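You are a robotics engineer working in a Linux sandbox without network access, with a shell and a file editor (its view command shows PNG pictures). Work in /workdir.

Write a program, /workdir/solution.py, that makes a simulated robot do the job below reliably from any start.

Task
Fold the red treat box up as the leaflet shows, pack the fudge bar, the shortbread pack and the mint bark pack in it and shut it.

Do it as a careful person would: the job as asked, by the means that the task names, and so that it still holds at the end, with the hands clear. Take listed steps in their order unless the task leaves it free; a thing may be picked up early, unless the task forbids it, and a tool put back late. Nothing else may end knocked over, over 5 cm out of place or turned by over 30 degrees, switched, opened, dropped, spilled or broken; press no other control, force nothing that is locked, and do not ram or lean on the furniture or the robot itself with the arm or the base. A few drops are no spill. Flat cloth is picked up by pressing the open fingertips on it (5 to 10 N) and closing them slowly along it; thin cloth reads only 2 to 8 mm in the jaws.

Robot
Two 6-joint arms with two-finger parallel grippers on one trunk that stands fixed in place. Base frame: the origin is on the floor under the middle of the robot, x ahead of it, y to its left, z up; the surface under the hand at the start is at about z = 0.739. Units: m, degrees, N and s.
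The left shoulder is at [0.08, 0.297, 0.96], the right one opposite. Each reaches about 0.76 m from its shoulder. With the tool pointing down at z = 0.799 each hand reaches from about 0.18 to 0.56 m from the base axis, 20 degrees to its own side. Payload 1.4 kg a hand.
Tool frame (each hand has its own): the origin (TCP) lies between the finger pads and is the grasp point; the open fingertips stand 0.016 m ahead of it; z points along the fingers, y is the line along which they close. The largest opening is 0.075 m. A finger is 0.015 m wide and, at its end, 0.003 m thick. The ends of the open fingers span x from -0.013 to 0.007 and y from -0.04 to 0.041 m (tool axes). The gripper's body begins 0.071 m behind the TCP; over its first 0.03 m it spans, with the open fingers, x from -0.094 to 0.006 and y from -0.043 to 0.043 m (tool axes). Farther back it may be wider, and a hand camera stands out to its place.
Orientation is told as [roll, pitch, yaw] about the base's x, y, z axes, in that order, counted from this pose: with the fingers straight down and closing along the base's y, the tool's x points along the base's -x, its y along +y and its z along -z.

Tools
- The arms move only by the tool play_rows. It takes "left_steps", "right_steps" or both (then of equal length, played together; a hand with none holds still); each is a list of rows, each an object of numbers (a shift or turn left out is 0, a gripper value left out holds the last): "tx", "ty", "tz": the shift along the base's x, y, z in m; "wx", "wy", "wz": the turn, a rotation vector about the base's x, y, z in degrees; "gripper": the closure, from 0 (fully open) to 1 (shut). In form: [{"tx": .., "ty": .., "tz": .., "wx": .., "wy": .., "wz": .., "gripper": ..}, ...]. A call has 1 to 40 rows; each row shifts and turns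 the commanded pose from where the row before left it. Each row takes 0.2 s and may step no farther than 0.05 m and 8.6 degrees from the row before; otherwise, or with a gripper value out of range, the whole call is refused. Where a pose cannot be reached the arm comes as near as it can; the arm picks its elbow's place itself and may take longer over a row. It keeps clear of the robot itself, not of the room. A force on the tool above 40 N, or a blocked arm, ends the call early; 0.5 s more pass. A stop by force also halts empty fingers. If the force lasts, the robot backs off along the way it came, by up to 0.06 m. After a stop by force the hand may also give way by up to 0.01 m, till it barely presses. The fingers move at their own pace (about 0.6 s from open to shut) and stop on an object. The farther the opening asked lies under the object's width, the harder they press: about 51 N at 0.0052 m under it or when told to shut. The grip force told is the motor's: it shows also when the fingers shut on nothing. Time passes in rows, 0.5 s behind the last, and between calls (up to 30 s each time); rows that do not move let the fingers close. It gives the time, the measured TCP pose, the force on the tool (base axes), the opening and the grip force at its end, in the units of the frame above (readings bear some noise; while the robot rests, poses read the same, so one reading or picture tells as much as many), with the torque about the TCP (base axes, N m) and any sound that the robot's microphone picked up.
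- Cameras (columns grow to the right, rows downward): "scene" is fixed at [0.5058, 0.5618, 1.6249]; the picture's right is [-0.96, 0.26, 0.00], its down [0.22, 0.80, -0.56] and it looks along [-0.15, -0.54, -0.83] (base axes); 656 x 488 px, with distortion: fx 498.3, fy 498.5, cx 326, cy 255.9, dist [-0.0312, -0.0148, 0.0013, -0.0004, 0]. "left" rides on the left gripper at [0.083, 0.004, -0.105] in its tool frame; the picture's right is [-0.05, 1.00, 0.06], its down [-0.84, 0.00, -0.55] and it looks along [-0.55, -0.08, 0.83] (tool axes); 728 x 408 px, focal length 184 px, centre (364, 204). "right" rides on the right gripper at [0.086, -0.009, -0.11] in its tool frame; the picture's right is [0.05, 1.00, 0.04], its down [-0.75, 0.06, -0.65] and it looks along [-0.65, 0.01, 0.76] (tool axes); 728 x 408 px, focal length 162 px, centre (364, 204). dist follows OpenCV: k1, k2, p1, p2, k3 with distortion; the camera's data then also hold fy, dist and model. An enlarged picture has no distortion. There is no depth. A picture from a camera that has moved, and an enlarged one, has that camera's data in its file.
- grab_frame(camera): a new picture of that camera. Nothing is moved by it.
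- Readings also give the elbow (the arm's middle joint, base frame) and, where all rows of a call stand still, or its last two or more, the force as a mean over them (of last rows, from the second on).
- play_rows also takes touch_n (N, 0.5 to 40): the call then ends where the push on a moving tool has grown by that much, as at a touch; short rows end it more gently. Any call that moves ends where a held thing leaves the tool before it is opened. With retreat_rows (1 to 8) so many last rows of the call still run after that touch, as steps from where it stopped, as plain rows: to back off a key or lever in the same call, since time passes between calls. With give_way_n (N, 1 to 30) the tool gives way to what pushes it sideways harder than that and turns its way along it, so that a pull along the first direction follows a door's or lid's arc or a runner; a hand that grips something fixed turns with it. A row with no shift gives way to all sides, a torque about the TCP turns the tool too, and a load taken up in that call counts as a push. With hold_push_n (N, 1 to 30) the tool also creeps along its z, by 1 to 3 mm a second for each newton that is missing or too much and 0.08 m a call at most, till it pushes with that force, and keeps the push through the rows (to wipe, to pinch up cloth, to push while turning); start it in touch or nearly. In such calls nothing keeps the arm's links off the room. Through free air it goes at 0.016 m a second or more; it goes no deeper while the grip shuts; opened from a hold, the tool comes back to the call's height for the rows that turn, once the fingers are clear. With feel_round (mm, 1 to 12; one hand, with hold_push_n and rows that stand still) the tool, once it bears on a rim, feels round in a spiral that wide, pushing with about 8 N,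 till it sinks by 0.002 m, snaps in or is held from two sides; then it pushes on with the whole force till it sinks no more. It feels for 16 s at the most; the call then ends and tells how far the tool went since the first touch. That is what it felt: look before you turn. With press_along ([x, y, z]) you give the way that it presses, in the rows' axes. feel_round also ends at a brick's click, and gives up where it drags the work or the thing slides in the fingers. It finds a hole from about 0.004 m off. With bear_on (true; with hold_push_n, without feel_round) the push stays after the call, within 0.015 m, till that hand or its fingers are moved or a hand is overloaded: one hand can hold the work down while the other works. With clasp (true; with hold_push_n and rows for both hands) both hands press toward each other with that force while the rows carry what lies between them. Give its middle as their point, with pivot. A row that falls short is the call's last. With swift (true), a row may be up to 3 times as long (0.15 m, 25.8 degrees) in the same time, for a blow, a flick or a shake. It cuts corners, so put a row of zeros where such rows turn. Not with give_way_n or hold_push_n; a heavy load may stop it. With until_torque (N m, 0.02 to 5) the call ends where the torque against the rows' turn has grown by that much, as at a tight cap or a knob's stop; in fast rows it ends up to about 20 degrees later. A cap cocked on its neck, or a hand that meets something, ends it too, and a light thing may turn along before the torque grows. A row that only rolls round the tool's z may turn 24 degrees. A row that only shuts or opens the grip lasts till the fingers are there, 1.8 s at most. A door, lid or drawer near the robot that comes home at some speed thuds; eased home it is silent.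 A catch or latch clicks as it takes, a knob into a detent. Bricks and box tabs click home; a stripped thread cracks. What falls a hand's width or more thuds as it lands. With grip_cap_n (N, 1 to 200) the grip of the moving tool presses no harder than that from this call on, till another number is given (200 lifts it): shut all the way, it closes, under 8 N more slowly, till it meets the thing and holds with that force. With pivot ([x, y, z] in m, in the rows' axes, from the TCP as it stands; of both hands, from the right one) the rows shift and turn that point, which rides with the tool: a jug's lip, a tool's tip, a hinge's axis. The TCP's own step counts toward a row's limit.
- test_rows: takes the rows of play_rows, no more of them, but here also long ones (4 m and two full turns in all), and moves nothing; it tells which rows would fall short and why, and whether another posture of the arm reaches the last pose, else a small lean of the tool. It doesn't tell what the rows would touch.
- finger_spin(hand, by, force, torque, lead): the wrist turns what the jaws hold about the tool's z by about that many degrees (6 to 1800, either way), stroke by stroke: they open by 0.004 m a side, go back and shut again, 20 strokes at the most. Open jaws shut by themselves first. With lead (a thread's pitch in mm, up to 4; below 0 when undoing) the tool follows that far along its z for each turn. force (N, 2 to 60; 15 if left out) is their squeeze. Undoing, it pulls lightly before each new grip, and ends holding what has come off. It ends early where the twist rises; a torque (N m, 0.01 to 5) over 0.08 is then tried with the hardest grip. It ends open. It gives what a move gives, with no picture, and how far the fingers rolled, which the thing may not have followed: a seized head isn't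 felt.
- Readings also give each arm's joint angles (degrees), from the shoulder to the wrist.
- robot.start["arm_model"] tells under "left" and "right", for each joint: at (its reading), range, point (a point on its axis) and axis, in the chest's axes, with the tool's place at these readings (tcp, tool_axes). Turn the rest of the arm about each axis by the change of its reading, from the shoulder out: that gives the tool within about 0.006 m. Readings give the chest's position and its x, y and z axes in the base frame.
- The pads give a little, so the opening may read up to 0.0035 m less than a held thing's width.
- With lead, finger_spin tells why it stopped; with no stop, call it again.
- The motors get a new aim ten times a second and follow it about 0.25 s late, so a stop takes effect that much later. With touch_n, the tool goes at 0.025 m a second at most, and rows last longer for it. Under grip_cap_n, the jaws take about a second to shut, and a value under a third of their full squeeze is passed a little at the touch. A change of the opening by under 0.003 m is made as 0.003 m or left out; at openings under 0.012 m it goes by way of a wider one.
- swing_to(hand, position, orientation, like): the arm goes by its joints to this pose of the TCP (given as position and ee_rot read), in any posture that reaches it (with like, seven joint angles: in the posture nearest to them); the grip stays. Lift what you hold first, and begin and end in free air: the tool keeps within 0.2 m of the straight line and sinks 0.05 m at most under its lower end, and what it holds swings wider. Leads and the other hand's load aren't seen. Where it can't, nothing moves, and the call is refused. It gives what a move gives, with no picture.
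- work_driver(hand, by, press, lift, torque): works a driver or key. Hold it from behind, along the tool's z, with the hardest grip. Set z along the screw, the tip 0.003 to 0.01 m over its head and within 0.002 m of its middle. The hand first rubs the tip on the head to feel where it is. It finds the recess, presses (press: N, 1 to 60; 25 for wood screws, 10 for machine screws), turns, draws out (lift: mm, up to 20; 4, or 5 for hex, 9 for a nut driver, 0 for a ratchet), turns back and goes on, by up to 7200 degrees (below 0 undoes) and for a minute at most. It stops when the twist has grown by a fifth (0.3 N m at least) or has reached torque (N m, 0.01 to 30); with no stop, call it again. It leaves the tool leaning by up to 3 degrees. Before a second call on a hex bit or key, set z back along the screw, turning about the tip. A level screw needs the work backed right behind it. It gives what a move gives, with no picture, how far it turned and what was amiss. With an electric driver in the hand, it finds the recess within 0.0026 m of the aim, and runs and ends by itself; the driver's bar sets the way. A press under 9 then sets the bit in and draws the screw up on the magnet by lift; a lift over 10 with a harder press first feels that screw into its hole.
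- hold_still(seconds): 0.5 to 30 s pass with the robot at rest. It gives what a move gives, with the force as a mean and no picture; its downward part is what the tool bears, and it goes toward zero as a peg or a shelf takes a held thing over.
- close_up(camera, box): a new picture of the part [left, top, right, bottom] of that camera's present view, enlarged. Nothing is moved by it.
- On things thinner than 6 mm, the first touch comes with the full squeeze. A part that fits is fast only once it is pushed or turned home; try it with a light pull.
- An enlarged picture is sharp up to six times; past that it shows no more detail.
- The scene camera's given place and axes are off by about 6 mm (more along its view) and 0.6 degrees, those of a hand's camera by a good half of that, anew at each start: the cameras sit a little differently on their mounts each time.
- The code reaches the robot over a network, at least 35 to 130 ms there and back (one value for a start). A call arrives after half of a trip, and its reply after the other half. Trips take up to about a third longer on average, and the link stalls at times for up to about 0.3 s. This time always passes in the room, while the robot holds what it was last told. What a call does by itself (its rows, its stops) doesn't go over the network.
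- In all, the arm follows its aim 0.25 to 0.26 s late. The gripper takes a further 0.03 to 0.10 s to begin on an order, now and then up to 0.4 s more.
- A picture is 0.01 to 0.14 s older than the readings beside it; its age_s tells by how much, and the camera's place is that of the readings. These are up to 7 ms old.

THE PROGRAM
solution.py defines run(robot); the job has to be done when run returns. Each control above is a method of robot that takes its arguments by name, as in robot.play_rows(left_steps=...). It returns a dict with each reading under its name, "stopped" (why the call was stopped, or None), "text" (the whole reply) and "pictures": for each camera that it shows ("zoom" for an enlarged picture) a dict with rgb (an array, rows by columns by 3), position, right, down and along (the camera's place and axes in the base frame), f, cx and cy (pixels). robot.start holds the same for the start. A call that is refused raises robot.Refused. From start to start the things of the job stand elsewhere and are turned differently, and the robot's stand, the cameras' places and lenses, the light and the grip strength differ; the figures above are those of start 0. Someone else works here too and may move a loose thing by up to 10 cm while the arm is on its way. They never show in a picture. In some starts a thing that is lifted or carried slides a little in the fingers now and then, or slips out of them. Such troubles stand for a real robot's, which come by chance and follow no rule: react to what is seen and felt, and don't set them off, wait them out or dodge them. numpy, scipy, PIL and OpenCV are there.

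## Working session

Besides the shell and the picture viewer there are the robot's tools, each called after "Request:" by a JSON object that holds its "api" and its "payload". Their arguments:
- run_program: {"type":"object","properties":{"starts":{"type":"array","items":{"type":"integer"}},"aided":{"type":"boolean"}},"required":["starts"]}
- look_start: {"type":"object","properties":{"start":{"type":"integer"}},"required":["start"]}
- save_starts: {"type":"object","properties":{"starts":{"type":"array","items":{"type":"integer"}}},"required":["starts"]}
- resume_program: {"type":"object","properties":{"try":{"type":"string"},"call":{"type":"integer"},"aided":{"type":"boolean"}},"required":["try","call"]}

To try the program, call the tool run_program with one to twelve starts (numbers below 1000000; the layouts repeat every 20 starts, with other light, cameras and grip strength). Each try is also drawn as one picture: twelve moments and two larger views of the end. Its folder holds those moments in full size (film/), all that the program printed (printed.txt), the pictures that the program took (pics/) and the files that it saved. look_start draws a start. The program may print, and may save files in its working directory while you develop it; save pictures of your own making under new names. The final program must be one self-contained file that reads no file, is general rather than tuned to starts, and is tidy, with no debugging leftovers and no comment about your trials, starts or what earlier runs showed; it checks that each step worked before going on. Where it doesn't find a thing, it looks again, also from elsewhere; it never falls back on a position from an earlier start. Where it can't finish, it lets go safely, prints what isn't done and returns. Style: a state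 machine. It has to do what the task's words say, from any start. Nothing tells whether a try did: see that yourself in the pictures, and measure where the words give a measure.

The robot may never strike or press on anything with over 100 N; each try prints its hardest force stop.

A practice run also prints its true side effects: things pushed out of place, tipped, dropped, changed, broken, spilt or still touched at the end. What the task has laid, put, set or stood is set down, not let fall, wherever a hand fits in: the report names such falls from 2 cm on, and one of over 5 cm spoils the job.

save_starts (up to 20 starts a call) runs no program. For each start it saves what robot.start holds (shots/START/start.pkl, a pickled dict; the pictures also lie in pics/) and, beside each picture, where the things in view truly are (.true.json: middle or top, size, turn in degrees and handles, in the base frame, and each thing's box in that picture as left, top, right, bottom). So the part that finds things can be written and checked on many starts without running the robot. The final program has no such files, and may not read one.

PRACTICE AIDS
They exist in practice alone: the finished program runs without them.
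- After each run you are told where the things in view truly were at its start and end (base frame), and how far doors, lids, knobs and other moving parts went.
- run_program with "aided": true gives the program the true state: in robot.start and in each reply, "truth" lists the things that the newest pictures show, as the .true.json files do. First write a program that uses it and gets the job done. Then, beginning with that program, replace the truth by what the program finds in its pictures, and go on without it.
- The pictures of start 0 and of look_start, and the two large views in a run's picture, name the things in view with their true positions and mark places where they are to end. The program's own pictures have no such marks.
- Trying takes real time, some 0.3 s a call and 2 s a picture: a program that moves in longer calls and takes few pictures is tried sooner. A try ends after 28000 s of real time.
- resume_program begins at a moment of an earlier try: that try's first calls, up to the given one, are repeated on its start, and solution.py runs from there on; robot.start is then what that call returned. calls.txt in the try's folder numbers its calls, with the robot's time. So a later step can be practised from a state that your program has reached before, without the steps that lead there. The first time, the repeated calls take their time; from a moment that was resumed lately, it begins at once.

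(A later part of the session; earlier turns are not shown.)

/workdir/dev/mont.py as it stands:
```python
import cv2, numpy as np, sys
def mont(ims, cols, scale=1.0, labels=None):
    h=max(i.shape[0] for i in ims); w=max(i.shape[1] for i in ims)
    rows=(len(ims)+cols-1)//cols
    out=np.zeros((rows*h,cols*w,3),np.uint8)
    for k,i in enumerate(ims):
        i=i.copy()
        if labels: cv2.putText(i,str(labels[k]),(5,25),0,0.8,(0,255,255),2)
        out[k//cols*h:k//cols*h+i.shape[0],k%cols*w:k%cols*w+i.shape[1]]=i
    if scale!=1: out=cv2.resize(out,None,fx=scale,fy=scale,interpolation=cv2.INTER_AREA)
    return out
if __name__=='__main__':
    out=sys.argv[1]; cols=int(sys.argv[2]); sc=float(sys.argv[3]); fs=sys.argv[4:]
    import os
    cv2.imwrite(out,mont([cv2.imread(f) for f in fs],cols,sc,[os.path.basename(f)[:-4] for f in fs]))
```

```bash
cd /workdir && ls src dev && wc -l src/* dev/x1.py dev/p1.py dev/p2.py && cat dev/go.sh dev/show.sh
```

```text
dev:
L.py
a.png
b.png
body.pkl
cal1.pkl
cal1.py
cal11.pkl
cal12.pkl
cal18.pkl
cal2.py
cal3.py
cal4.py
calvals.py
colfit.py
dry.py
e1.py
e10.py
e11.py
e12.py
e13.py
e14.py
e2.py
e3.py
e4.py
e5.py
e6.py
e7.py
e8.py
e9.py
fr.py
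fr2.py
geo.py
go.sh
m0.png
m1.png
mk.py
mont.py
old_arm.py
old_kin.py
outline.py
p1.py
p2.py
plot.py
poses.pkl
probe.py
rect.py
show.sh
t.py
t2.py
x0.py
x1.py

src:
a_kin.py
b_box.py
c_arm.py
d_rig.py
e_plan.py
  131 src/a_kin.py
  112 src/b_box.py
  124 src/c_arm.py
  127 src/d_rig.py
  226 src/e_plan.py
   90 dev/x1.py
   73 dev/p1.py
   51 dev/p2.py
  934 total
#!/bin/bash
cd /workdir; python3 dev/mk.py "$@"; python3 dev/dry.py 2>&1 | grep -E '^plan|^call|^Trouble|^dry|Error|line .* in run' | cut -c1-200
#!/bin/bash
cd /workdir; R=$(ls -d runs/* | tail -1); echo $R; cat $R/out.txt; ls $R/s[0-9]*.png >/dev/null 2>&1 && python3 dev/mont.py dev/a.png ${1:-3} ${2:-0.7} $R/s[0-9]*.png; true
```

```bash
cd /workdir && cat src/a_kin.py src/b_box.py src/c_arm.py
```

```text
import math
import re
from contextlib import suppress
from typing import NamedTuple

import cv2
import numpy as np
from scipy.spatial.transform import Rotation

MM = 0.001
UP = np.array([0.0, 0.0, 1.0])
TOOL_DOWN = np.diag([-1.0, 1.0, -1.0])


def unit(v):
    v = np.asarray(v, float)
    return v / np.linalg.norm(v)


def rotvec_matrix(w):
    return cv2.Rodrigues(np.asarray(w, float))[0]


def matrix_rotvec(R):
    return Rotation.from_matrix(R).as_rotvec()


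def turn(axis, degrees):
    return rotvec_matrix(unit(axis) * math.radians(degrees))


def pose(R=None, p=None):
    R = np.eye(3) if R is None else R
    p = np.zeros(3) if p is None else np.asarray(p, float)
    T = np.zeros(np.broadcast_shapes(R.shape[:-2], p.shape[:-1]) + (4, 4))
    T[..., :3, :3], T[..., :3, 3], T[..., 3, 3] = R, p, 1
    return T


def inverse(T):
    R = np.swapaxes(T[..., :3, :3], -1, -2)
    return pose(R, -(R @ T[..., :3, 3:])[..., 0])


def apply(T, points):
    """A point, or rows of points, moved by a pose or by each of a stack of poses."""
    points = np.asarray(points, float)
    if points.ndim == 1:
        return T[..., :3, :3] @ points + T[..., :3, 3]
    return points @ np.swapaxes(T[..., :3, :3], -1, -2) + T[..., None, :3, 3]


def about(point, axis, degrees):
    R = turn(axis, degrees)
    return pose(R, np.asarray(point, float) - R @ point)


def blend(A, B, s):
    w = matrix_rotvec(B[:3, :3] @ A[:3, :3].T)
    return pose(rotvec_matrix(w * s) @ A[:3, :3], A[:3, 3] + s * (B[:3, 3] - A[:3, 3]))


def gap(A, B):
    """Shift and rotation vector (radians) that lead from pose A to pose B."""
    return np.r_[B[:3, 3] - A[:3, 3], matrix_rotvec(B[:3, :3] @ A[:3, :3].T)]


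def spin(axis, angle):
    """Rotation matrices about the x (0), y (1) or z (2) axis for an array of angles."""
    angle = np.asarray(angle, float)
    R = np.zeros(angle.shape + (3, 3))
    i, j = (axis + 1) % 3, (axis + 2) % 3
    R[..., axis, axis] = 1
    R[..., i, i] = R[..., j, j] = np.cos(angle)
    R[..., j, i] = np.sin(angle)
    R[..., i, j] = -R[..., j, i]
    return R


class Chain:
    """Closed-form kinematics of one arm. Joint angles are in radians; all methods take stacks, too."""
    JOINTS = [0, 1, 3, 4, 5, 6]
    SHOULDER = np.array([0.02, 0, 0])
    UPPER = np.array([0, 0, 0.264])
    FORE = np.array([0.245, 0, 0.06])
    NECK = np.array([0, 0, -0.074])
    WRIST = np.array([-0.044, 0, -0.1663])

    def __init__(self, model, chest):
        self.low, self.high = np.radians(model['range'])[self.JOINTS].T
        self.root = np.array(chest) + np.array(model['point'][0]) * [1, 1, 0]
        self.side = np.sign(self.root[1])

    def links(self, q):
        """Poses of the upper arm, the forearm, the neck (at the wrist) and the tool."""
        q = np.moveaxis(np.asarray(q, float), -1, 0)
        yaw = spin(2, -self.side * q[0])
        upper = pose(yaw @ spin(1, q[1]), self.root + yaw @ self.SHOULDER)
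        fore = upper @ pose(spin(1, q[2] - math.pi / 2), self.UPPER)
        neck = fore @ pose(spin(1, q[3] - math.pi / 2), self.FORE) @ pose(None, self.NECK)
        hand = spin(0, self.side * (q[4] - math.pi / 2)) @ spin(2, self.side * q[5]) @ TOOL_DOWN
        return upper, fore, neck, neck @ pose(hand, -hand @ self.WRIST)

    def forward(self, q):
        return self.links(q)[3]

    def axes(self, q):
        """The tool's pose, a point on each joint's axis and the axes."""
        upper, fore, neck, tool = self.links(q)
        across, wrist = upper[..., :3, 1], neck[..., :3, 3]
        points = self.root, upper[..., :3, 3], fore[..., :3, 3], apply(fore, self.FORE), wrist, wrist
        axes = -self.side * UP, across, across, across, self.side * neck[..., :3, 0], -self.side * tool[..., :3, 2]
        return tool, np.stack(np.broadcast_arrays(*points), -2), np.stack(np.broadcast_arrays(*axes), -2)

    def solve(self, tool):
        """Joint angles for a tool pose and the least room that they have to a joint's end."""
        R = tool[..., :3, :3]
        wrist = tool[..., :3, 3] + R @ self.WRIST - self.root
        azimuth = np.arctan2(wrist[..., 1], wrist[..., 0])
        local = spin(2, -azimuth) @ R @ TOOL_DOWN
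        pitch = np.arctan2(local[..., 0, 2], local[..., 2, 2])
        hand = spin(1, -pitch) @ local
        out = np.hypot(wrist[..., 0], wrist[..., 1]) - self.SHOULDER[0] - self.NECK[2] * np.sin(pitch)
        up = wrist[..., 2] - self.NECK[2] * np.cos(pitch)
        a, b, c = self.UPPER[2], np.linalg.norm(self.FORE), np.hypot(out, up)
        shoulder = np.arctan2(out, up) - np.arccos(np.clip((a * a + c * c - b * b) / (2 * a * c), -1, 1))
        elbow = np.arccos(np.clip((c * c - a * a - b * b) / (2 * a * b), -1, 1)) + math.asin(self.FORE[2] / b)
        q = np.stack([-self.side * azimuth, shoulder, elbow, pitch + math.pi - shoulder - elbow,
                      math.pi / 2 + self.side * np.arctan2(-hand[..., 1, 2], hand[..., 2, 2]),
                      self.side * np.arctan2(-hand[..., 0, 1], hand[..., 0, 0])], axis=-1)
        return q, np.minimum(np.minimum(q - self.low, self.high - q).min(axis=-1), 20 * (a + b - c))


# The blank in its own frame, in mm: u across, v from the front wall to the lid, w up.
HALF_CARD = 1.5


def mirrored(outline):
    return [(-u, v) for u, v in reversed(outline)]


def symmetric(half):
    return half + mirrored(half)


def build_panels():
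    """name: (parent, a point on the crease, the crease's axis, anticlockwise outline)"""
    east, west = (1, 0, 0), (-1, 0, 0)
    panels = {
        'base': (None, None, None, symmetric([(86.5, -91.6), (86.5, 91.6)])),
        'front': ('base', (0, -91.6), west, symmetric([(88, -140.5), (88, -96), (86.5, -91.6)])),
        'top': ('front', (0, -140.5), west, symmetric([(84.5, -147.5), (84.5, -140.5)])),
        'inner': ('top', (0, -147.5), west, symmetric(
            [(29.5, -194.2), (33, -197.2), (63.5, -197.2), (67, -194.2), (81, -194.2), (84.5, -147.5)])),
        'back': ('base', (0, 91.6), east, symmetric([(86.5, 91.6), (86.5, 140.7)])),
        'lid': ('back', (0, 140.7), east, symmetric([(82.2, 140.7), (82.2, 313.8)])),
        'flap': ('lid', (0, 313.8), east, symmetric([(77, 313.8), (65.5, 354)])),
    }
    right = {
        'side': ('base', (86.5, 0), (0, -1, 0),
                 [(86.5, -88.3), (135.6, -88.3), (135.6, 88.3), (86.5, 88.3)]),
        'front ear': ('side', (0, -88.3), west,
                      [(90, -147.2), (123.8, -147.2), (133.7, -127.7), (133.7, -88.3), (90, -88.3)]),
        'back ear': ('side', (0, 88.3), east,
                     [(90, 88.3), (133.7, 88.3), (133.7, 124.8), (123.8, 144.3), (90, 144.3)]),
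        'wing': ('lid', (82.2, 0), (0, -1, 0),
                 [(82.2, 147), (90, 149), (98, 153.7), (106.5, 163), (115, 176), (122.8, 191.5),
                  (122.8, 290.5), (82.2, 306.5)]),
    }
    for name, (parent, (u, v), axis, outline) in right.items():
        panels[name + '+'] = (parent + '+' * (parent == 'side'), (u, v), axis, outline)
        panels[name + '-'] = (parent + '-' * (parent == 'side'), (-u, v), (axis[0], -axis[1], 0),
                              mirrored(outline))
    return panels


PANELS = build_panels()


def panel_poses(angles):
    """Pose of each panel in the box frame (m) for the given crease angles (degrees)."""
    poses = {}
    for name, (parent, point, axis, _) in PANELS.items():
        poses[name] = np.eye(4) if parent is None else \
            poses[parent] @ about(np.r_[point, 0] * MM, axis, angles.get(name, 0.0))
    return poses


def build_rim(spacing=4.0):
    """Points along the cut edges: panel names, places (m) and outward normals."""
    outlines = {name: np.array(panel[3], np.float32) for name, panel in PANELS.items()}
    names, points, normals = [], [], []
    for name, outline in outlines.items():
        for a, b in zip(outline, np.roll(outline, -1, axis=0)):
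            length = np.linalg.norm(b - a)
            normal = np.array([b[1] - a[1], a[0] - b[0]]) / length
            count = int(length / spacing)
            for s in (np.arange(count) + 0.5) / max(count, 1):
                p = a + s * (b - a)
                beyond = [tuple(map(float, p + d * normal)) for d in (1.0, 5.0)]
                if all(cv2.pointPolygonTest(o, x, False) < 0 for o in outlines.values() for x in beyond):
                    names.append(name)
                    points.append(np.r_[p, 0] * MM)
                    normals.append(np.r_[normal, 0])
    return np.array(names), np.array(points), np.array(normals)


RIM_PANEL, RIM_POINT, RIM_NORMAL = build_rim()


class View:
    """A picture with its camera; the pose has x right, y down and z along the view."""

    def __init__(self, picture, camera_pose=None):
        self.rgb = picture['rgb']
        axes = np.array([picture['right'], picture['down'], picture['along']]).T
        self.told = pose(Rotation.from_matrix(axes).as_matrix(), picture['position'])
        self.pose = self.told.copy() if camera_pose is None else camera_pose
        self.focal = np.array([picture['f'], picture.get('fy', picture['f'])])
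        self.centre = np.array([picture['cx'], picture['cy']]) - 0.5
        self.dist = np.array(picture.get('dist', np.zeros(5)), float)
        self.size = np.array(self.rgb.shape[1::-1])

    def project(self, points, camera_pose=None):
        T = self.pose if camera_pose is None else camera_pose
        local = (np.asarray(points, float) - T[:3, 3]) @ T[:3, :3]
        xy = local[..., :2] / np.maximum(local[..., 2:], 1e-4)
        if self.dist.any():
            k1, k2, p1, p2, k3 = self.dist
            x, y = xy[..., 0], xy[..., 1]
            r2 = np.minimum(x * x + y * y, 1.2)
            radial = 1 + r2 * (k1 + r2 * (k2 + r2 * k3))
            xy = np.stack([x * radial + 2 * p1 * x * y + p2 * (r2 + 2 * x * x),
                           y * radial + p1 * (r2 + 2 * y * y) + 2 * p2 * x * y], axis=-1)
        return xy * self.focal + self.centre

    def inside(self, pixels, margin=2):
        return ((pixels >= margin) & (pixels <= self.size - 1 - margin)).all(axis=-1)


def sample(image, pixels):
    pixels = np.clip(pixels, -1e4, 1e4).astype(np.float32)
    return cv2.remap(image, pixels[..., 0], pixels[..., 1], cv2.INTER_LINEAR, borderMode=cv2.BORDER_REPLICATE)


HANDS = ('left', 'right')
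TIP = 0.016
FULL_OPENING = 0.075


# The arm as capsules, in mm: link, two ends, radius.
LIMBS = np.array([(3, 7, 0, 12, -50, 0, -59, 8), (3, 3, 56, -83, 3, -56, -83, 6), (3, -92, 64, -76, -92, -64, -76, 8),
                  (3, -45, 0, -120, -45, 0, -168, 31), (3, -8, 0, -118, 98, 0, -122, 10),
                  (2, 27, 0, 14, 73, 0, -4, 32), (2, 72, 0, 22, -3, 0, 62, 31), (2, 9, 1, 62, 9, -1, 62, 48),
                  (1, 30, 0, 61, 250, 0, 55, 33), (0, 0, 0, 0, 0, 0, 264, 36)])
TRUNK_FRONT = 0.172


def segment_distance(a0, a1, b0, b1):
    u, v, w = a1 - a0, b1 - b0, a0 - b0
    uu, uv, vv, uw, vw = ((x * y).sum(-1) for x, y in ((u, u), (u, v), (v, v), (u, w), (v, w)))
    s = np.clip((uv * vw - vv * uw) / (uu * vv - uv * uv + 1e-14), 0, 1)
    t = np.clip((uv * s + vw) / vv, 0, 1)
    s = np.clip((uv * t - uw) / uu, 0, 1)
    return np.linalg.norm(w + s[..., None] * u - t[..., None] * v, axis=-1)


def limb_ends(chain, q):
    """Both ends of every capsule, shaped (..., capsule, 2, 3)."""
    frames = np.stack(chain.links(q), axis=-3)[..., LIMBS[:, 0], :, :]
    ends = LIMBS[:, 1:7].reshape(-1, 2, 3) * MM
    return ends @ np.swapaxes(frames[..., :3, :3], -1, -2) + frames[..., None, :3, 3]


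def arms_clearance(one, other):
    a, b = one[..., :, None, :, :], other[..., None, :, :, :]
    distance = segment_distance(a[..., 0, :], a[..., 1, :], b[..., 0, :], b[..., 1, :])
    return (distance - (LIMBS[:, 7, None] + LIMBS[:, 7]) * MM).min(axis=(-1, -2))


def trunk_clearance(ends):
    hand = ends[..., :8, :, :]
    front = TRUNK_FRONT - np.clip(hand[..., 2] - 0.9, 0, 0.02)
    return (hand[..., 0] - LIMBS[:8, 7, None] * MM - front + np.maximum(np.abs(hand[..., 1]) - 0.42, 0) * 3).min(axis=(-1, -2))


class Arm:
    """One arm: its readings, its commanded pose and the errors that lie between them and the truth.

    Poses that the rest of the program deals in are true poses of the fingertip frame, which is the
    tool frame moved to the end of the fingers."""
    # Base shift and tilt, joint offsets, sag per N m, camera shift and tilt, posture-bound rest.
    ERROR_MEAN = np.r_[np.zeros(12), np.radians([0, 0.03, 0.06, 0.6, 0.6, 0.6]), np.zeros(12)]
    ERROR_SPREAD = np.r_[[0.006] * 3, np.radians([0.8, 1.0, 0.3]), np.radians([1, 1.2, 1.2, 1.5, 2, 1.5]),
                         np.radians([0.001, 0.05, 0.08, 0.2, 0.4, 0.4]), [0.004, 0.003, 0.008],
                         np.radians([0.4] * 3), [0.0009] * 3, np.radians([0.2] * 3)]
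    FRICTION_LAG = np.radians([0.35, 0.55, 0.27, 0.58, 0.62, 0.6])
    LAG_PER_NM = np.radians([0, 0.055, 0.12, 0.28, 0.2, 0])
    STIFFNESS = np.array([78.0, 76.0, 74.0, 9.0, 9.0, 9.0])
    WEIGHTS = 9.81 * np.array([0, 1.47, 0.98, 0.47, 0.40, 0.6])
    MASS_SHARES = np.diag([1, 0.5, 0.5, 0.3, 0, 0]) + np.diag([0, 0.5, 0.5, 0.7, 1], 1)

    def __init__(self, name, start):
        self.name = name
        self.chain = Chain(start['arm_model'][name], start['chest position'])
        self.errors = self.ERROR_MEAN.copy()
        self.push = np.zeros(6)
        self.lead = np.zeros(6)
        self.read(start)
        self.commanded = self.reading.copy()
        self.aim = self.q.copy()
        self.jaws = self.opening
        self.mount = inverse(self.reading) @ View(start['pictures'][name]).told

    def read(self, reply):
        turned = Rotation.from_euler('xyz', reply[self.name + '_ee_rot'], degrees=True).as_matrix()
        self.reading = pose(turned @ TOOL_DOWN, reply[self.name + '_position'])
        self.q = self.chain.solve(self.reading)[0]
        self.force = np.array(reply[self.name + '_contact_force'])
        self.opening = reply[self.name + '_opening']

    def gravity_torque(self, q):
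        tool, points, axes = self.chain.axes(q)
        centres = self.MASS_SHARES @ points
        centres[..., 5, :] = apply(tool, [-0.04, 0, -0.075])
        outward = np.triu(np.ones((6, 6))) * self.WEIGHTS
        lever = outward @ centres - points * outward.sum(axis=1)[:, None]
        return lever[..., 0] * axes[..., 1] - lever[..., 1] * axes[..., 0]

    def push_torque(self, q, push):
        """Joint torques for a push: a force and where it acts in the fingertip frame."""
        tool, points, axes = self.chain.axes(q)
        contact = apply(tool, [0, 0, TIP]) + (tool[..., :3, :3] @ push[..., 3:, None])[..., 0]
        return (np.cross(axes, contact[..., None, :] - points) * push[..., None, :3]).sum(axis=-1)

    def strain(self, q, push):
        """How far the joints must be sent beyond q for a push."""
        return self.push_torque(q, push) / self.STIFFNESS

    def loaded(self):
        """The joint readings less what the links give under the present push."""
        return self.q - self.push_torque(self.q, self.push) * self.ERROR_MEAN[12:18]

    def lag(self, q):
        return self.FRICTION_LAG + self.LAG_PER_NM * np.abs(self.gravity_torque(q))

    def wrist_pose(self, q, errors=None):
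        e = self.errors if errors is None else errors
        bent = self.chain.forward(q + e[6:12] + e[12:18] * self.gravity_torque(q))
        shoulder = self.chain.root - 0.041 * UP
        tilt = rotvec_matrix(e[3:6])
        return pose(tilt, shoulder - tilt @ shoulder + e[:3]) @ bent @ pose(rotvec_matrix(e[27:30]), e[24:27])

    def camera_pose(self, errors=None):
        e = self.errors if errors is None else errors
        shifted = pose(rotvec_matrix(e[21:24]) @ self.mount[:3, :3], self.mount[:3, 3] + e[18:21])
        return self.wrist_pose(self.loaded(), e) @ shifted

    def tip_pose(self, q=None):
        return self.wrist_pose(self.loaded() if q is None else q) @ pose(None, [0, 0, TIP])

    def joints_for(self, target):
        """Joint readings at which the fingertips are truly at the target, and their room."""
        q, room = self.chain.solve(target @ pose(None, [0, 0, -TIP]))
        for _ in range(3):
            q, room = self.chain.solve(target @ inverse(self.tip_pose(q)) @ self.chain.forward(q))
        return q, room
```

```bash
cd /workdir && cat src/d_rig.py src/e_plan.py
```

```text
LOG = []  # DEV


class Trouble(Exception):
    """A step did not go as planned."""


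class Stop(NamedTuple):
    """A point of a hand's path in the base frame; push is a force and where on the hand it acts."""
    pose: np.ndarray
    opening: float
    push: np.ndarray = np.zeros(6)
    speed: float = 0.08


class Rig:
    """Moves both arms along fingertip paths, making up for their errors and their friction."""
    ROW_S = 0.2
    JAW_RATE = 0.06

    def __init__(self, robot):
        self.robot = robot
        self.arms = {hand: Arm(hand, robot.start) for hand in HANDS}
        self.reply = robot.start
        self.heard = ''

    def move(self, paths, rest=0, **options):
        """paths: for each hand the stops to pass; the hands reach their n-th stops together."""
        last = {hand: Stop(arm.tip_pose(arm.aim), arm.jaws, arm.push) for hand, arm in self.arms.items()}
        tracks = {hand: [] for hand in paths}
        for stops in zip(*paths.values()):
            seconds = 0.0
            for hand, stop in zip(paths, stops):
                way = gap(last[hand].pose, stop.pose)
                seconds = max(seconds, np.linalg.norm(way[:3]) / stop.speed, np.linalg.norm(way[3:]) * 0.12 / stop.speed,
                              abs(stop.opening - last[hand].opening) / self.JAW_RATE,
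                              np.linalg.norm(stop.push - last[hand].push) / 30)
            count = max(1, math.ceil(seconds / self.ROW_S - 0.05))
            for hand, stop in zip(paths, stops):
                A, last[hand] = last[hand], stop
                for s in np.arange(1, count + 1) / count:
                    q, room = self.arms[hand].joints_for(blend(A.pose, stop.pose, s))
                    if room < -0.06:
                        raise Trouble(f'the {hand} hand cannot reach {np.round(stop.pose[:3, 3], 3).tolist()}')
                    tracks[hand].append((q, A.opening + s * (stop.opening - A.opening), A.push + s * (stop.push - A.push)))
        self.play(tracks, rest, **options)

    def swing(self, hand, route, opening):
        """Through joint space by way of the given joint angles."""
        arm = self.arms[hand]
        track = []
        for a, b in zip([arm.aim] + list(route), route):
            pace = np.abs(b - a) / np.radians([30, 25, 25, 40, 45, 60])
            track += list(np.linspace(a, b, math.ceil(pace.max() / self.ROW_S) + 2)[1:])
        self.play({hand: [(q, opening, np.zeros(6)) for q in track]})
        self.anchor(hand)

    def anchor(self, hand):
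        """Rows are relative, so an absolute order now and then keeps the commanded pose known."""
        arm = self.arms[hand]
        attitude = Rotation.from_matrix(arm.commanded[:3, :3] @ TOOL_DOWN).as_euler('xyz', degrees=True)
        with suppress(self.robot.Refused):
            arm.read(self.robot.swing_to(hand=hand, position=arm.commanded[:3, 3].tolist(), orientation=attitude.tolist()))

    def play(self, tracks, rest=0, leads=None, **options):
        """tracks: for each hand and row the joint angles, the opening and the push."""
        rows = [{} for _ in next(iter(tracks.values()))]
        for hand, track in tracks.items():
            arm = self.arms[hand]
            for row, (q, opening, push) in zip(rows, track):
                strain, lag = arm.strain(q, push), arm.lag(q)
                urge = 12 * (q - arm.aim) + (strain - arm.strain(q, arm.push)) * [1, 1, 1, 0, 0, 0]
                arm.lead = np.clip(arm.lead + urge, -lag, lag) if leads is None else leads[hand]
                sent = np.clip(q + arm.lead + strain, arm.chain.low + 0.005, arm.chain.high - 0.005)
                arm.aim, arm.jaws, arm.push = q, opening, push
                row[hand] = arm.chain.forward(sent), opening
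                LOG.append((hand, 'row', q, sent, push))  # DEV
        self.send(rows + rows[-1:] * rest, **options)
        for hand in tracks: LOG.append((hand, 'end', self.arms[hand].q, rest, leads is not None, np.r_[self.reply[hand + '_contact_force'], self.reply[hand + '_moment']], self.reply['text']))  # DEV

    def send(self, rows, carrying=False, **options):
        """rows: for each row and hand the pose to command and the opening."""
        while rows:
            steps, reached = {hand: [] for hand in rows[0]}, []
            before = {hand: self.arms[hand].commanded for hand in steps}
            for row in rows:
                ways = {hand: gap(before[hand], row[hand][0]) * np.repeat([1, 180 / math.pi], 3) for hand in row}
                parts = math.ceil(max(max(np.linalg.norm(w[:3]) / 0.049, np.linalg.norm(w[3:]) / 8.5, 1) for w in ways.values()))
                if len(reached) + parts > 40:
                    break
                reached += [len(set(reached))] * parts
                for hand, (before[hand], opening) in row.items():
                    step = dict(zip(('tx', 'ty', 'tz', 'wx', 'wy', 'wz'), (ways[hand] / parts).tolist()))
                    steps[hand] += [dict(step, gripper=float(np.clip(1 - opening / FULL_OPENING, 0, 1)))] * parts
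            self.reply = self.robot.play_rows(**{hand + '_steps': steps[hand] for hand in steps}, **options)
            text = self.reply['text']
            extra = [l for l in text.split('\n') if not l.startswith(('left_', 'right_', 'time', 'chest', 'stops so')) and 'joints allow' not in l]  # DEV
            if extra: P('NOTE', [e[:150] for e in extra])  # DEV
            cut = self.reply['stopped'] or 'out of reach' in text
            for hand, arm in self.arms.items():
                arm.read(self.reply)
                if hand in steps:
                    arm.commanded = arm.reading if cut else before[hand]
            if not cut:
                rows = rows[reached[-1] + 1:]
            elif 'left the tool' in text and not carrying:
                for hand in steps:
                    self.anchor(hand)
                row = re.search(r'stopped in row (\d+)', text)
                rows = rows[reached[min(int(row[1]), len(reached)) - 1 if row else -1]:]
            else:
                for hand in steps:
                    self.arms[hand].aim, self.arms[hand].push = self.arms[hand].q, np.zeros(6)
                raise Trouble('a hand fell short of its path')

    def settle(self, hand, within=0.0015, tries=4):
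        """Nudges the joints against their friction till the fingertips are where they were sent."""
        arm = self.arms[hand]
        for _ in range(tries):
            if np.linalg.norm(gap(arm.tip_pose(), arm.tip_pose(arm.aim))[:3]) < within:
                break
            error = arm.aim - arm.loaded()
            sign = np.sign(error) * (np.abs(error) > np.radians([0.07, 0.07, 0.07, 0.12, 0.15, 0.4]))
            lead = sign * np.maximum(sign * (arm.lead + error), 0.85 * arm.lag(arm.q))
            self.play({hand: [(arm.aim, arm.jaws, arm.push)]}, rest=1, leads={hand: lead})


def build_hand():
    """The hand as spheres in the fingertip frame (mm): centre, radius and which jaw moves it."""
    spheres = []
    for height, count in ((1, 2), (10, 2), (20, 3), (32, 4), (45, 4), (58, 4), (74, 5)):
        radius = np.interp(height, [0, 27, 66], [1.2, 3, 11.5])
        heel = np.interp(height, [0, 50, 72], [-5, -50, -92])
        for x in np.linspace(7 - radius, heel + radius, count):
            spheres += [(x, jaw * radius, -height, radius, jaw) for jaw in (-1, 1)]
    spheres += [(x, y, -102, 17, 0) for x in (-8, -44, -80) for y in (-42, -14, 14, 42)]
    spheres += [(-44, 0, -145, 32, 0), (20, 0, -135, 10, 0), (55, 0, -135, 10, 0), (92, 0, -132, 18, 0)]
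    return np.array(spheres)


HAND_SPHERES = build_hand()


class Block(NamedTuple):
    """A cuboid that the arms keep clear of."""
    pose: np.ndarray
    half: np.ndarray


def panel_blocks(box, angles, leave_out=()):
    blocks = []
    for name, T in panel_poses(angles).items():
        if name not in leave_out:
            low, high = np.min(PANELS[name][3], axis=0), np.max(PANELS[name][3], axis=0)
            blocks.append(Block(box @ T @ pose(None, np.r_[low + high, 0] * MM / 2), np.r_[high - low, 3] * MM / 2))
    return blocks


def arm_spheres(arm, q, opening, bare=0.0):
    """Centres and radii of spheres that cover hand, wrist and forearm, but for `bare` mm of the fingers."""
    hand = HAND_SPHERES[-HAND_SPHERES[:, 2] >= bare]
    local = hand[:, :3] * MM + np.outer(hand[:, 4], [0, opening / 2, 0])
    tip = arm.tip_pose(q)
    ends = limb_ends(arm.chain, q)
    limbs = np.concatenate([ends[..., 5:7, 0, :], ends[..., 3:9, 1, :][..., [0, 2, 4], :],
                            np.linspace(ends[..., 8, 0, :], ends[..., 8, 1, :], 5, axis=-2)], axis=-2)
    true_from_read = tip @ pose(None, [0, 0, -TIP]) @ inverse(arm.chain.forward(q))
    return (np.concatenate([apply(tip, local), apply(true_from_read, limbs)], axis=-2),
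            np.r_[hand[:, 3] * MM, np.full(limbs.shape[-2], 0.038)])


def block_clearance(centres, radii, blocks):
    least = np.full(centres.shape[:-2], 1.0)
    for block in blocks:
        beyond = np.abs((centres - block.pose[:3, 3]) @ block.pose[:3, :3]) - block.half
        distance = np.sqrt((np.maximum(beyond, 0) ** 2).sum(axis=-1))
        least = np.minimum(least, (distance - radii).min(axis=-1))
    return least


def attitudes(tilts, yaw_step=15, headings=12):
    """Attitudes of the hand: leaning by the given angles to all sides, and turned about its own axis."""
    result = []
    for tilt in tilts:
        for heading in np.arange(headings if tilt else 1) * 2 * math.pi / headings:
            lean = turn([math.cos(heading), math.sin(heading), 0], tilt)
            result += list(lean @ spin(2, np.radians(np.arange(0, 360, yaw_step))) @ TOOL_DOWN)
    return np.array(result)


def overhang(R, direction):
    """By how many degrees the leading edge of the shut fingers leans toward a level direction."""
    edges = R @ np.array([(x, y, -27) for x in (-24, 0) for y in (-3.7, 3.7)]).T
    return np.degrees(np.arctan2(np.asarray(direction) @ edges, UP @ edges)).max(axis=-1)


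class Key(NamedTuple):
    """A moment of a stroke, in the box frame and in mm.

    at: where the fingertip is; that is the middle between the two, unless `other` gives the direction
    from the working finger to the other one. turned: the hand's turn from its chosen attitude.
    angles: the creases that differ at this moment from what they are before the stroke."""
    at: tuple
    opening: float = 0.0
    force: tuple = (0, 0, 0)
    turned: np.ndarray = np.eye(3)
    other: tuple = (0, 0, 0)
    angles: dict = {}
    speed: float = 0.06
    squeeze: float = 0.0
    contact: tuple = (0, 0, 0)

    def stop(self, box, attitude):
        R = self.turned @ attitude
        contact = (self.contact - np.sign(R[..., 1] @ self.other)[..., None] * [0, self.opening / 2, 0]) * MM
        place = np.asarray(self.at) * MM - (R @ contact[..., None])[..., 0]
        force = np.broadcast_to(box[:3, :3] @ self.force, contact.shape)
        return Stop(box @ pose(R, place), max(self.opening - self.squeeze, 0) * MM,
                    np.concatenate([force, contact], -1), self.speed)


class Role(NamedTuple):
    """One way for a hand to do its part: its keys, the attitudes to choose from and what each costs."""
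    keys: list
    attitudes: np.ndarray
    cost: np.ndarray = 0.0
    touches: tuple = ()
    depth: float = 50.0


class Part(NamedTuple):
    """A role as given to a hand."""
    hand: str
    attitude: np.ndarray
    role: Role
    merit: float
    limbs: np.ndarray


def shortfall(margin, enough):
    """Cost of a margin: none where it is enough, and growing steeply as it goes to zero."""
    return np.where(margin > 0, 10 * np.maximum(1 - margin / enough, 0) ** 2, np.inf)


class Planner:
    """Chooses hands and attitudes for strokes, and finds free ways between them."""

    def __init__(self, arms, world):
        self.arms, self.world = arms, world
        self.random = np.random.default_rng(0)
        self.why = []  # DEV

    def parts(self, hand, role, states=({},), keep=40):
        """The best attitudes for a role; states are further crease angles to keep clear of at its last key."""
        arm, world = self.arms[hand], self.world
        R, cost = role.attitudes, np.broadcast_to(role.cost, len(role.attitudes))
        margins, limbs = np.ones((len(R), 4)), np.zeros((len(R), 0, len(LIMBS), 2, 3))
        for key in role.keys:
            stop = key.stop(world.box, R)
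            q, room = arm.joints_for(stop.pose)
            both = np.stack([q, q + arm.strain(q, stop.push)], axis=1)
            room = np.minimum(room, np.minimum(both - arm.chain.low, arm.chain.high - both).min(axis=(1, 2)))
            ends = limb_ends(arm.chain, both)
            margins[:, :2] = np.minimum(margins[:, :2], np.c_[room - 0.035, trunk_clearance(ends).min(axis=1) - 0.004])
            fit = (margins > 0).all(axis=1)
            if not fit.any(): self.why.append((hand, I(key.at), (margins > 0).sum(0), (margins[np.argmax((margins * [0.15, 1, 1, 1]).min(1))] * [57, 1e3, 1e3, 1e3]).round()))  # DEV
            R, cost, q, margins = R[fit], cost[fit], q[fit], margins[fit]
            limbs = np.concatenate([limbs, ends], axis=1)[fit]
            if not fit.any():
                return []
            spheres = arm_spheres(arm, q, key.opening * MM, 15)
            upper = arm_spheres(arm, q, key.opening * MM, role.depth)
            for angles in states if key is role.keys[-1] else [{}]:
                angles = {**world.angles, **key.angles, **angles}
                card = np.minimum(block_clearance(*spheres, panel_blocks(world.box, angles, role.touches) + [world.table]),
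                                  block_clearance(*upper, panel_blocks(world.box, angles, set(PANELS) - set(role.touches))))
                margins[:, 2] = np.minimum(margins[:, 2], card - 0.002)
            things = block_clearance(*arm_spheres(arm, q, key.opening * MM), world.obstacles())
            margins[:, 3] = np.minimum(margins[:, 3], things - 0.003)
        cost = cost + shortfall(margins, np.array([0.15, 0.02, 0.010, 0.02])).sum(axis=1)
        order = [i for i in np.argsort(cost) if np.isfinite(cost[i])]
        if not order: self.why.append((hand, I(key.at), (margins > 0).sum(0), (margins[np.argmax((margins * [0.15, 1, 1, 1]).min(1))] * [57, 1e3, 1e3, 1e3]).round()))  # DEV
        order = order[:keep // 2] + order[keep // 2:4 * keep:7]
        return [Part(hand, R[i], role, -cost[i], limbs[i]) for i in order]

    def solo(self, roles, hands=HANDS):
        parts = [part for hand in hands for role in roles for part in self.parts(hand, role, keep=2)]
        if not parts:
            raise Trouble('no hand can do this from where it stands')
        return max(parts, key=lambda part: part.merit)

    def duet(self, works, holds):
        """A part for one hand that works and one for the other, which holds at its last key meanwhile."""
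        best, pair = -np.inf, None
        states = [key.angles for key in works[0].keys]
        states = [s for i, s in enumerate(states) if s not in states[:i]]
        for worker, holder in (HANDS, HANDS[::-1]):
            working = [part for role in works for part in self.parts(worker, role)]
            holding = [part for role in holds if working for part in self.parts(holder, role, states)]
            self.why.append((worker, len(working), len(holding)))  # DEV
            if not holding:
                continue
            merits = np.array([part.merit for part in holding])
            held = np.array([part.limbs[-2:] for part in holding])
            for work in sorted(working, key=lambda part: -part.merit):
                hopeful = np.flatnonzero(work.merit + merits > best)
                if not len(hopeful):
                    break
                moving = work.limbs.reshape(-1, 2, *work.limbs.shape[1:])
                apart = np.ones(len(hopeful))
                for limbs in moving[::-1]:
                    apart = np.minimum(apart, arms_clearance(held[hopeful], limbs).min(axis=1))
                    hopeful, apart = hopeful[apart > 0.012], apart[apart > 0.012]
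                merit = work.merit + merits[hopeful] - shortfall(apart - 0.012, 0.03)
                if len(merit) and merit.max() > best:
                    best, pair = merit.max(), (work, holding[hopeful[merit.argmax()]])
        if pair is None:
            raise Trouble('the hands cannot both reach their places')
        return pair

    def clearance(self, hand, q, opening, load=0.0):
        """How far joint angles keep an arm, and a ball of radius `load` at its fingertips, from all else."""
        arm, other = self.arms[hand], self.arms[HANDS[hand == 'left']]
        ends = limb_ends(arm.chain, q)
        centres, radii = arm_spheres(arm, q, opening)
        radii = np.r_[max(radii[0], load), radii[1:]]
        blocks = panel_blocks(self.world.box, self.world.angles) + [self.world.table] + self.world.obstacles()
        margins = [block_clearance(centres, radii, blocks), trunk_clearance(ends) + 0.008]
        for held in (other.aim, other.chain.solve(other.commanded)[0]):
            margins.append(arms_clearance(ends, limb_ends(other.chain, held)) - 0.004)
        return np.min(margins, axis=0)

    def route(self, hand, goal, opening, load=0.0):
        """Joint angles to pass on a free way to the goal."""
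        arm = self.arms[hand]
        ends = np.array([arm.aim, goal])
        wanted = min(0.02, self.clearance(hand, ends, opening, load).min() - 0.003)
        routes = ends[None]
        for spread in (0.15, 0.3, 0.5, 0.7, 0.7, 0.7):
            routes = routes[np.argsort(np.abs(np.diff(routes, axis=1)).sum(axis=(1, 2)))]
            for samples in (3, 24):
                ways = np.linspace(routes[:, :-1], routes[:, 1:], samples, axis=2)
                routes = routes[self.clearance(hand, ways, opening, load).min(axis=(1, 2)) >= wanted][:12]
            if len(routes):
                return routes[0, 1:]
            shares = np.sort(self.random.uniform(0, 1, (150, 2, 1)), axis=1)
            noise = self.random.normal(0, spread, (150, 1, 6)) + self.random.normal(0, spread / 2, (150, 2, 6))
            vias = ends[0] + shares * (goal - ends[0]) + noise - spread * np.array([0, 0.5, 0.5, 0, 0, 0])
            vias = np.clip(vias, arm.chain.low + [0.1, 0.1, 0.6, 0.1, 0.35, 0.1], arm.chain.high - [0.1, 0.1, 0.1, 0.1, 0.35, 0.1])
            routes = np.concatenate([np.tile(ends[:1], (150, 1, 1)), vias, np.tile(ends[1:], (150, 1, 1))], axis=1)
        raise Trouble(f'the {hand} hand has no free way')
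```

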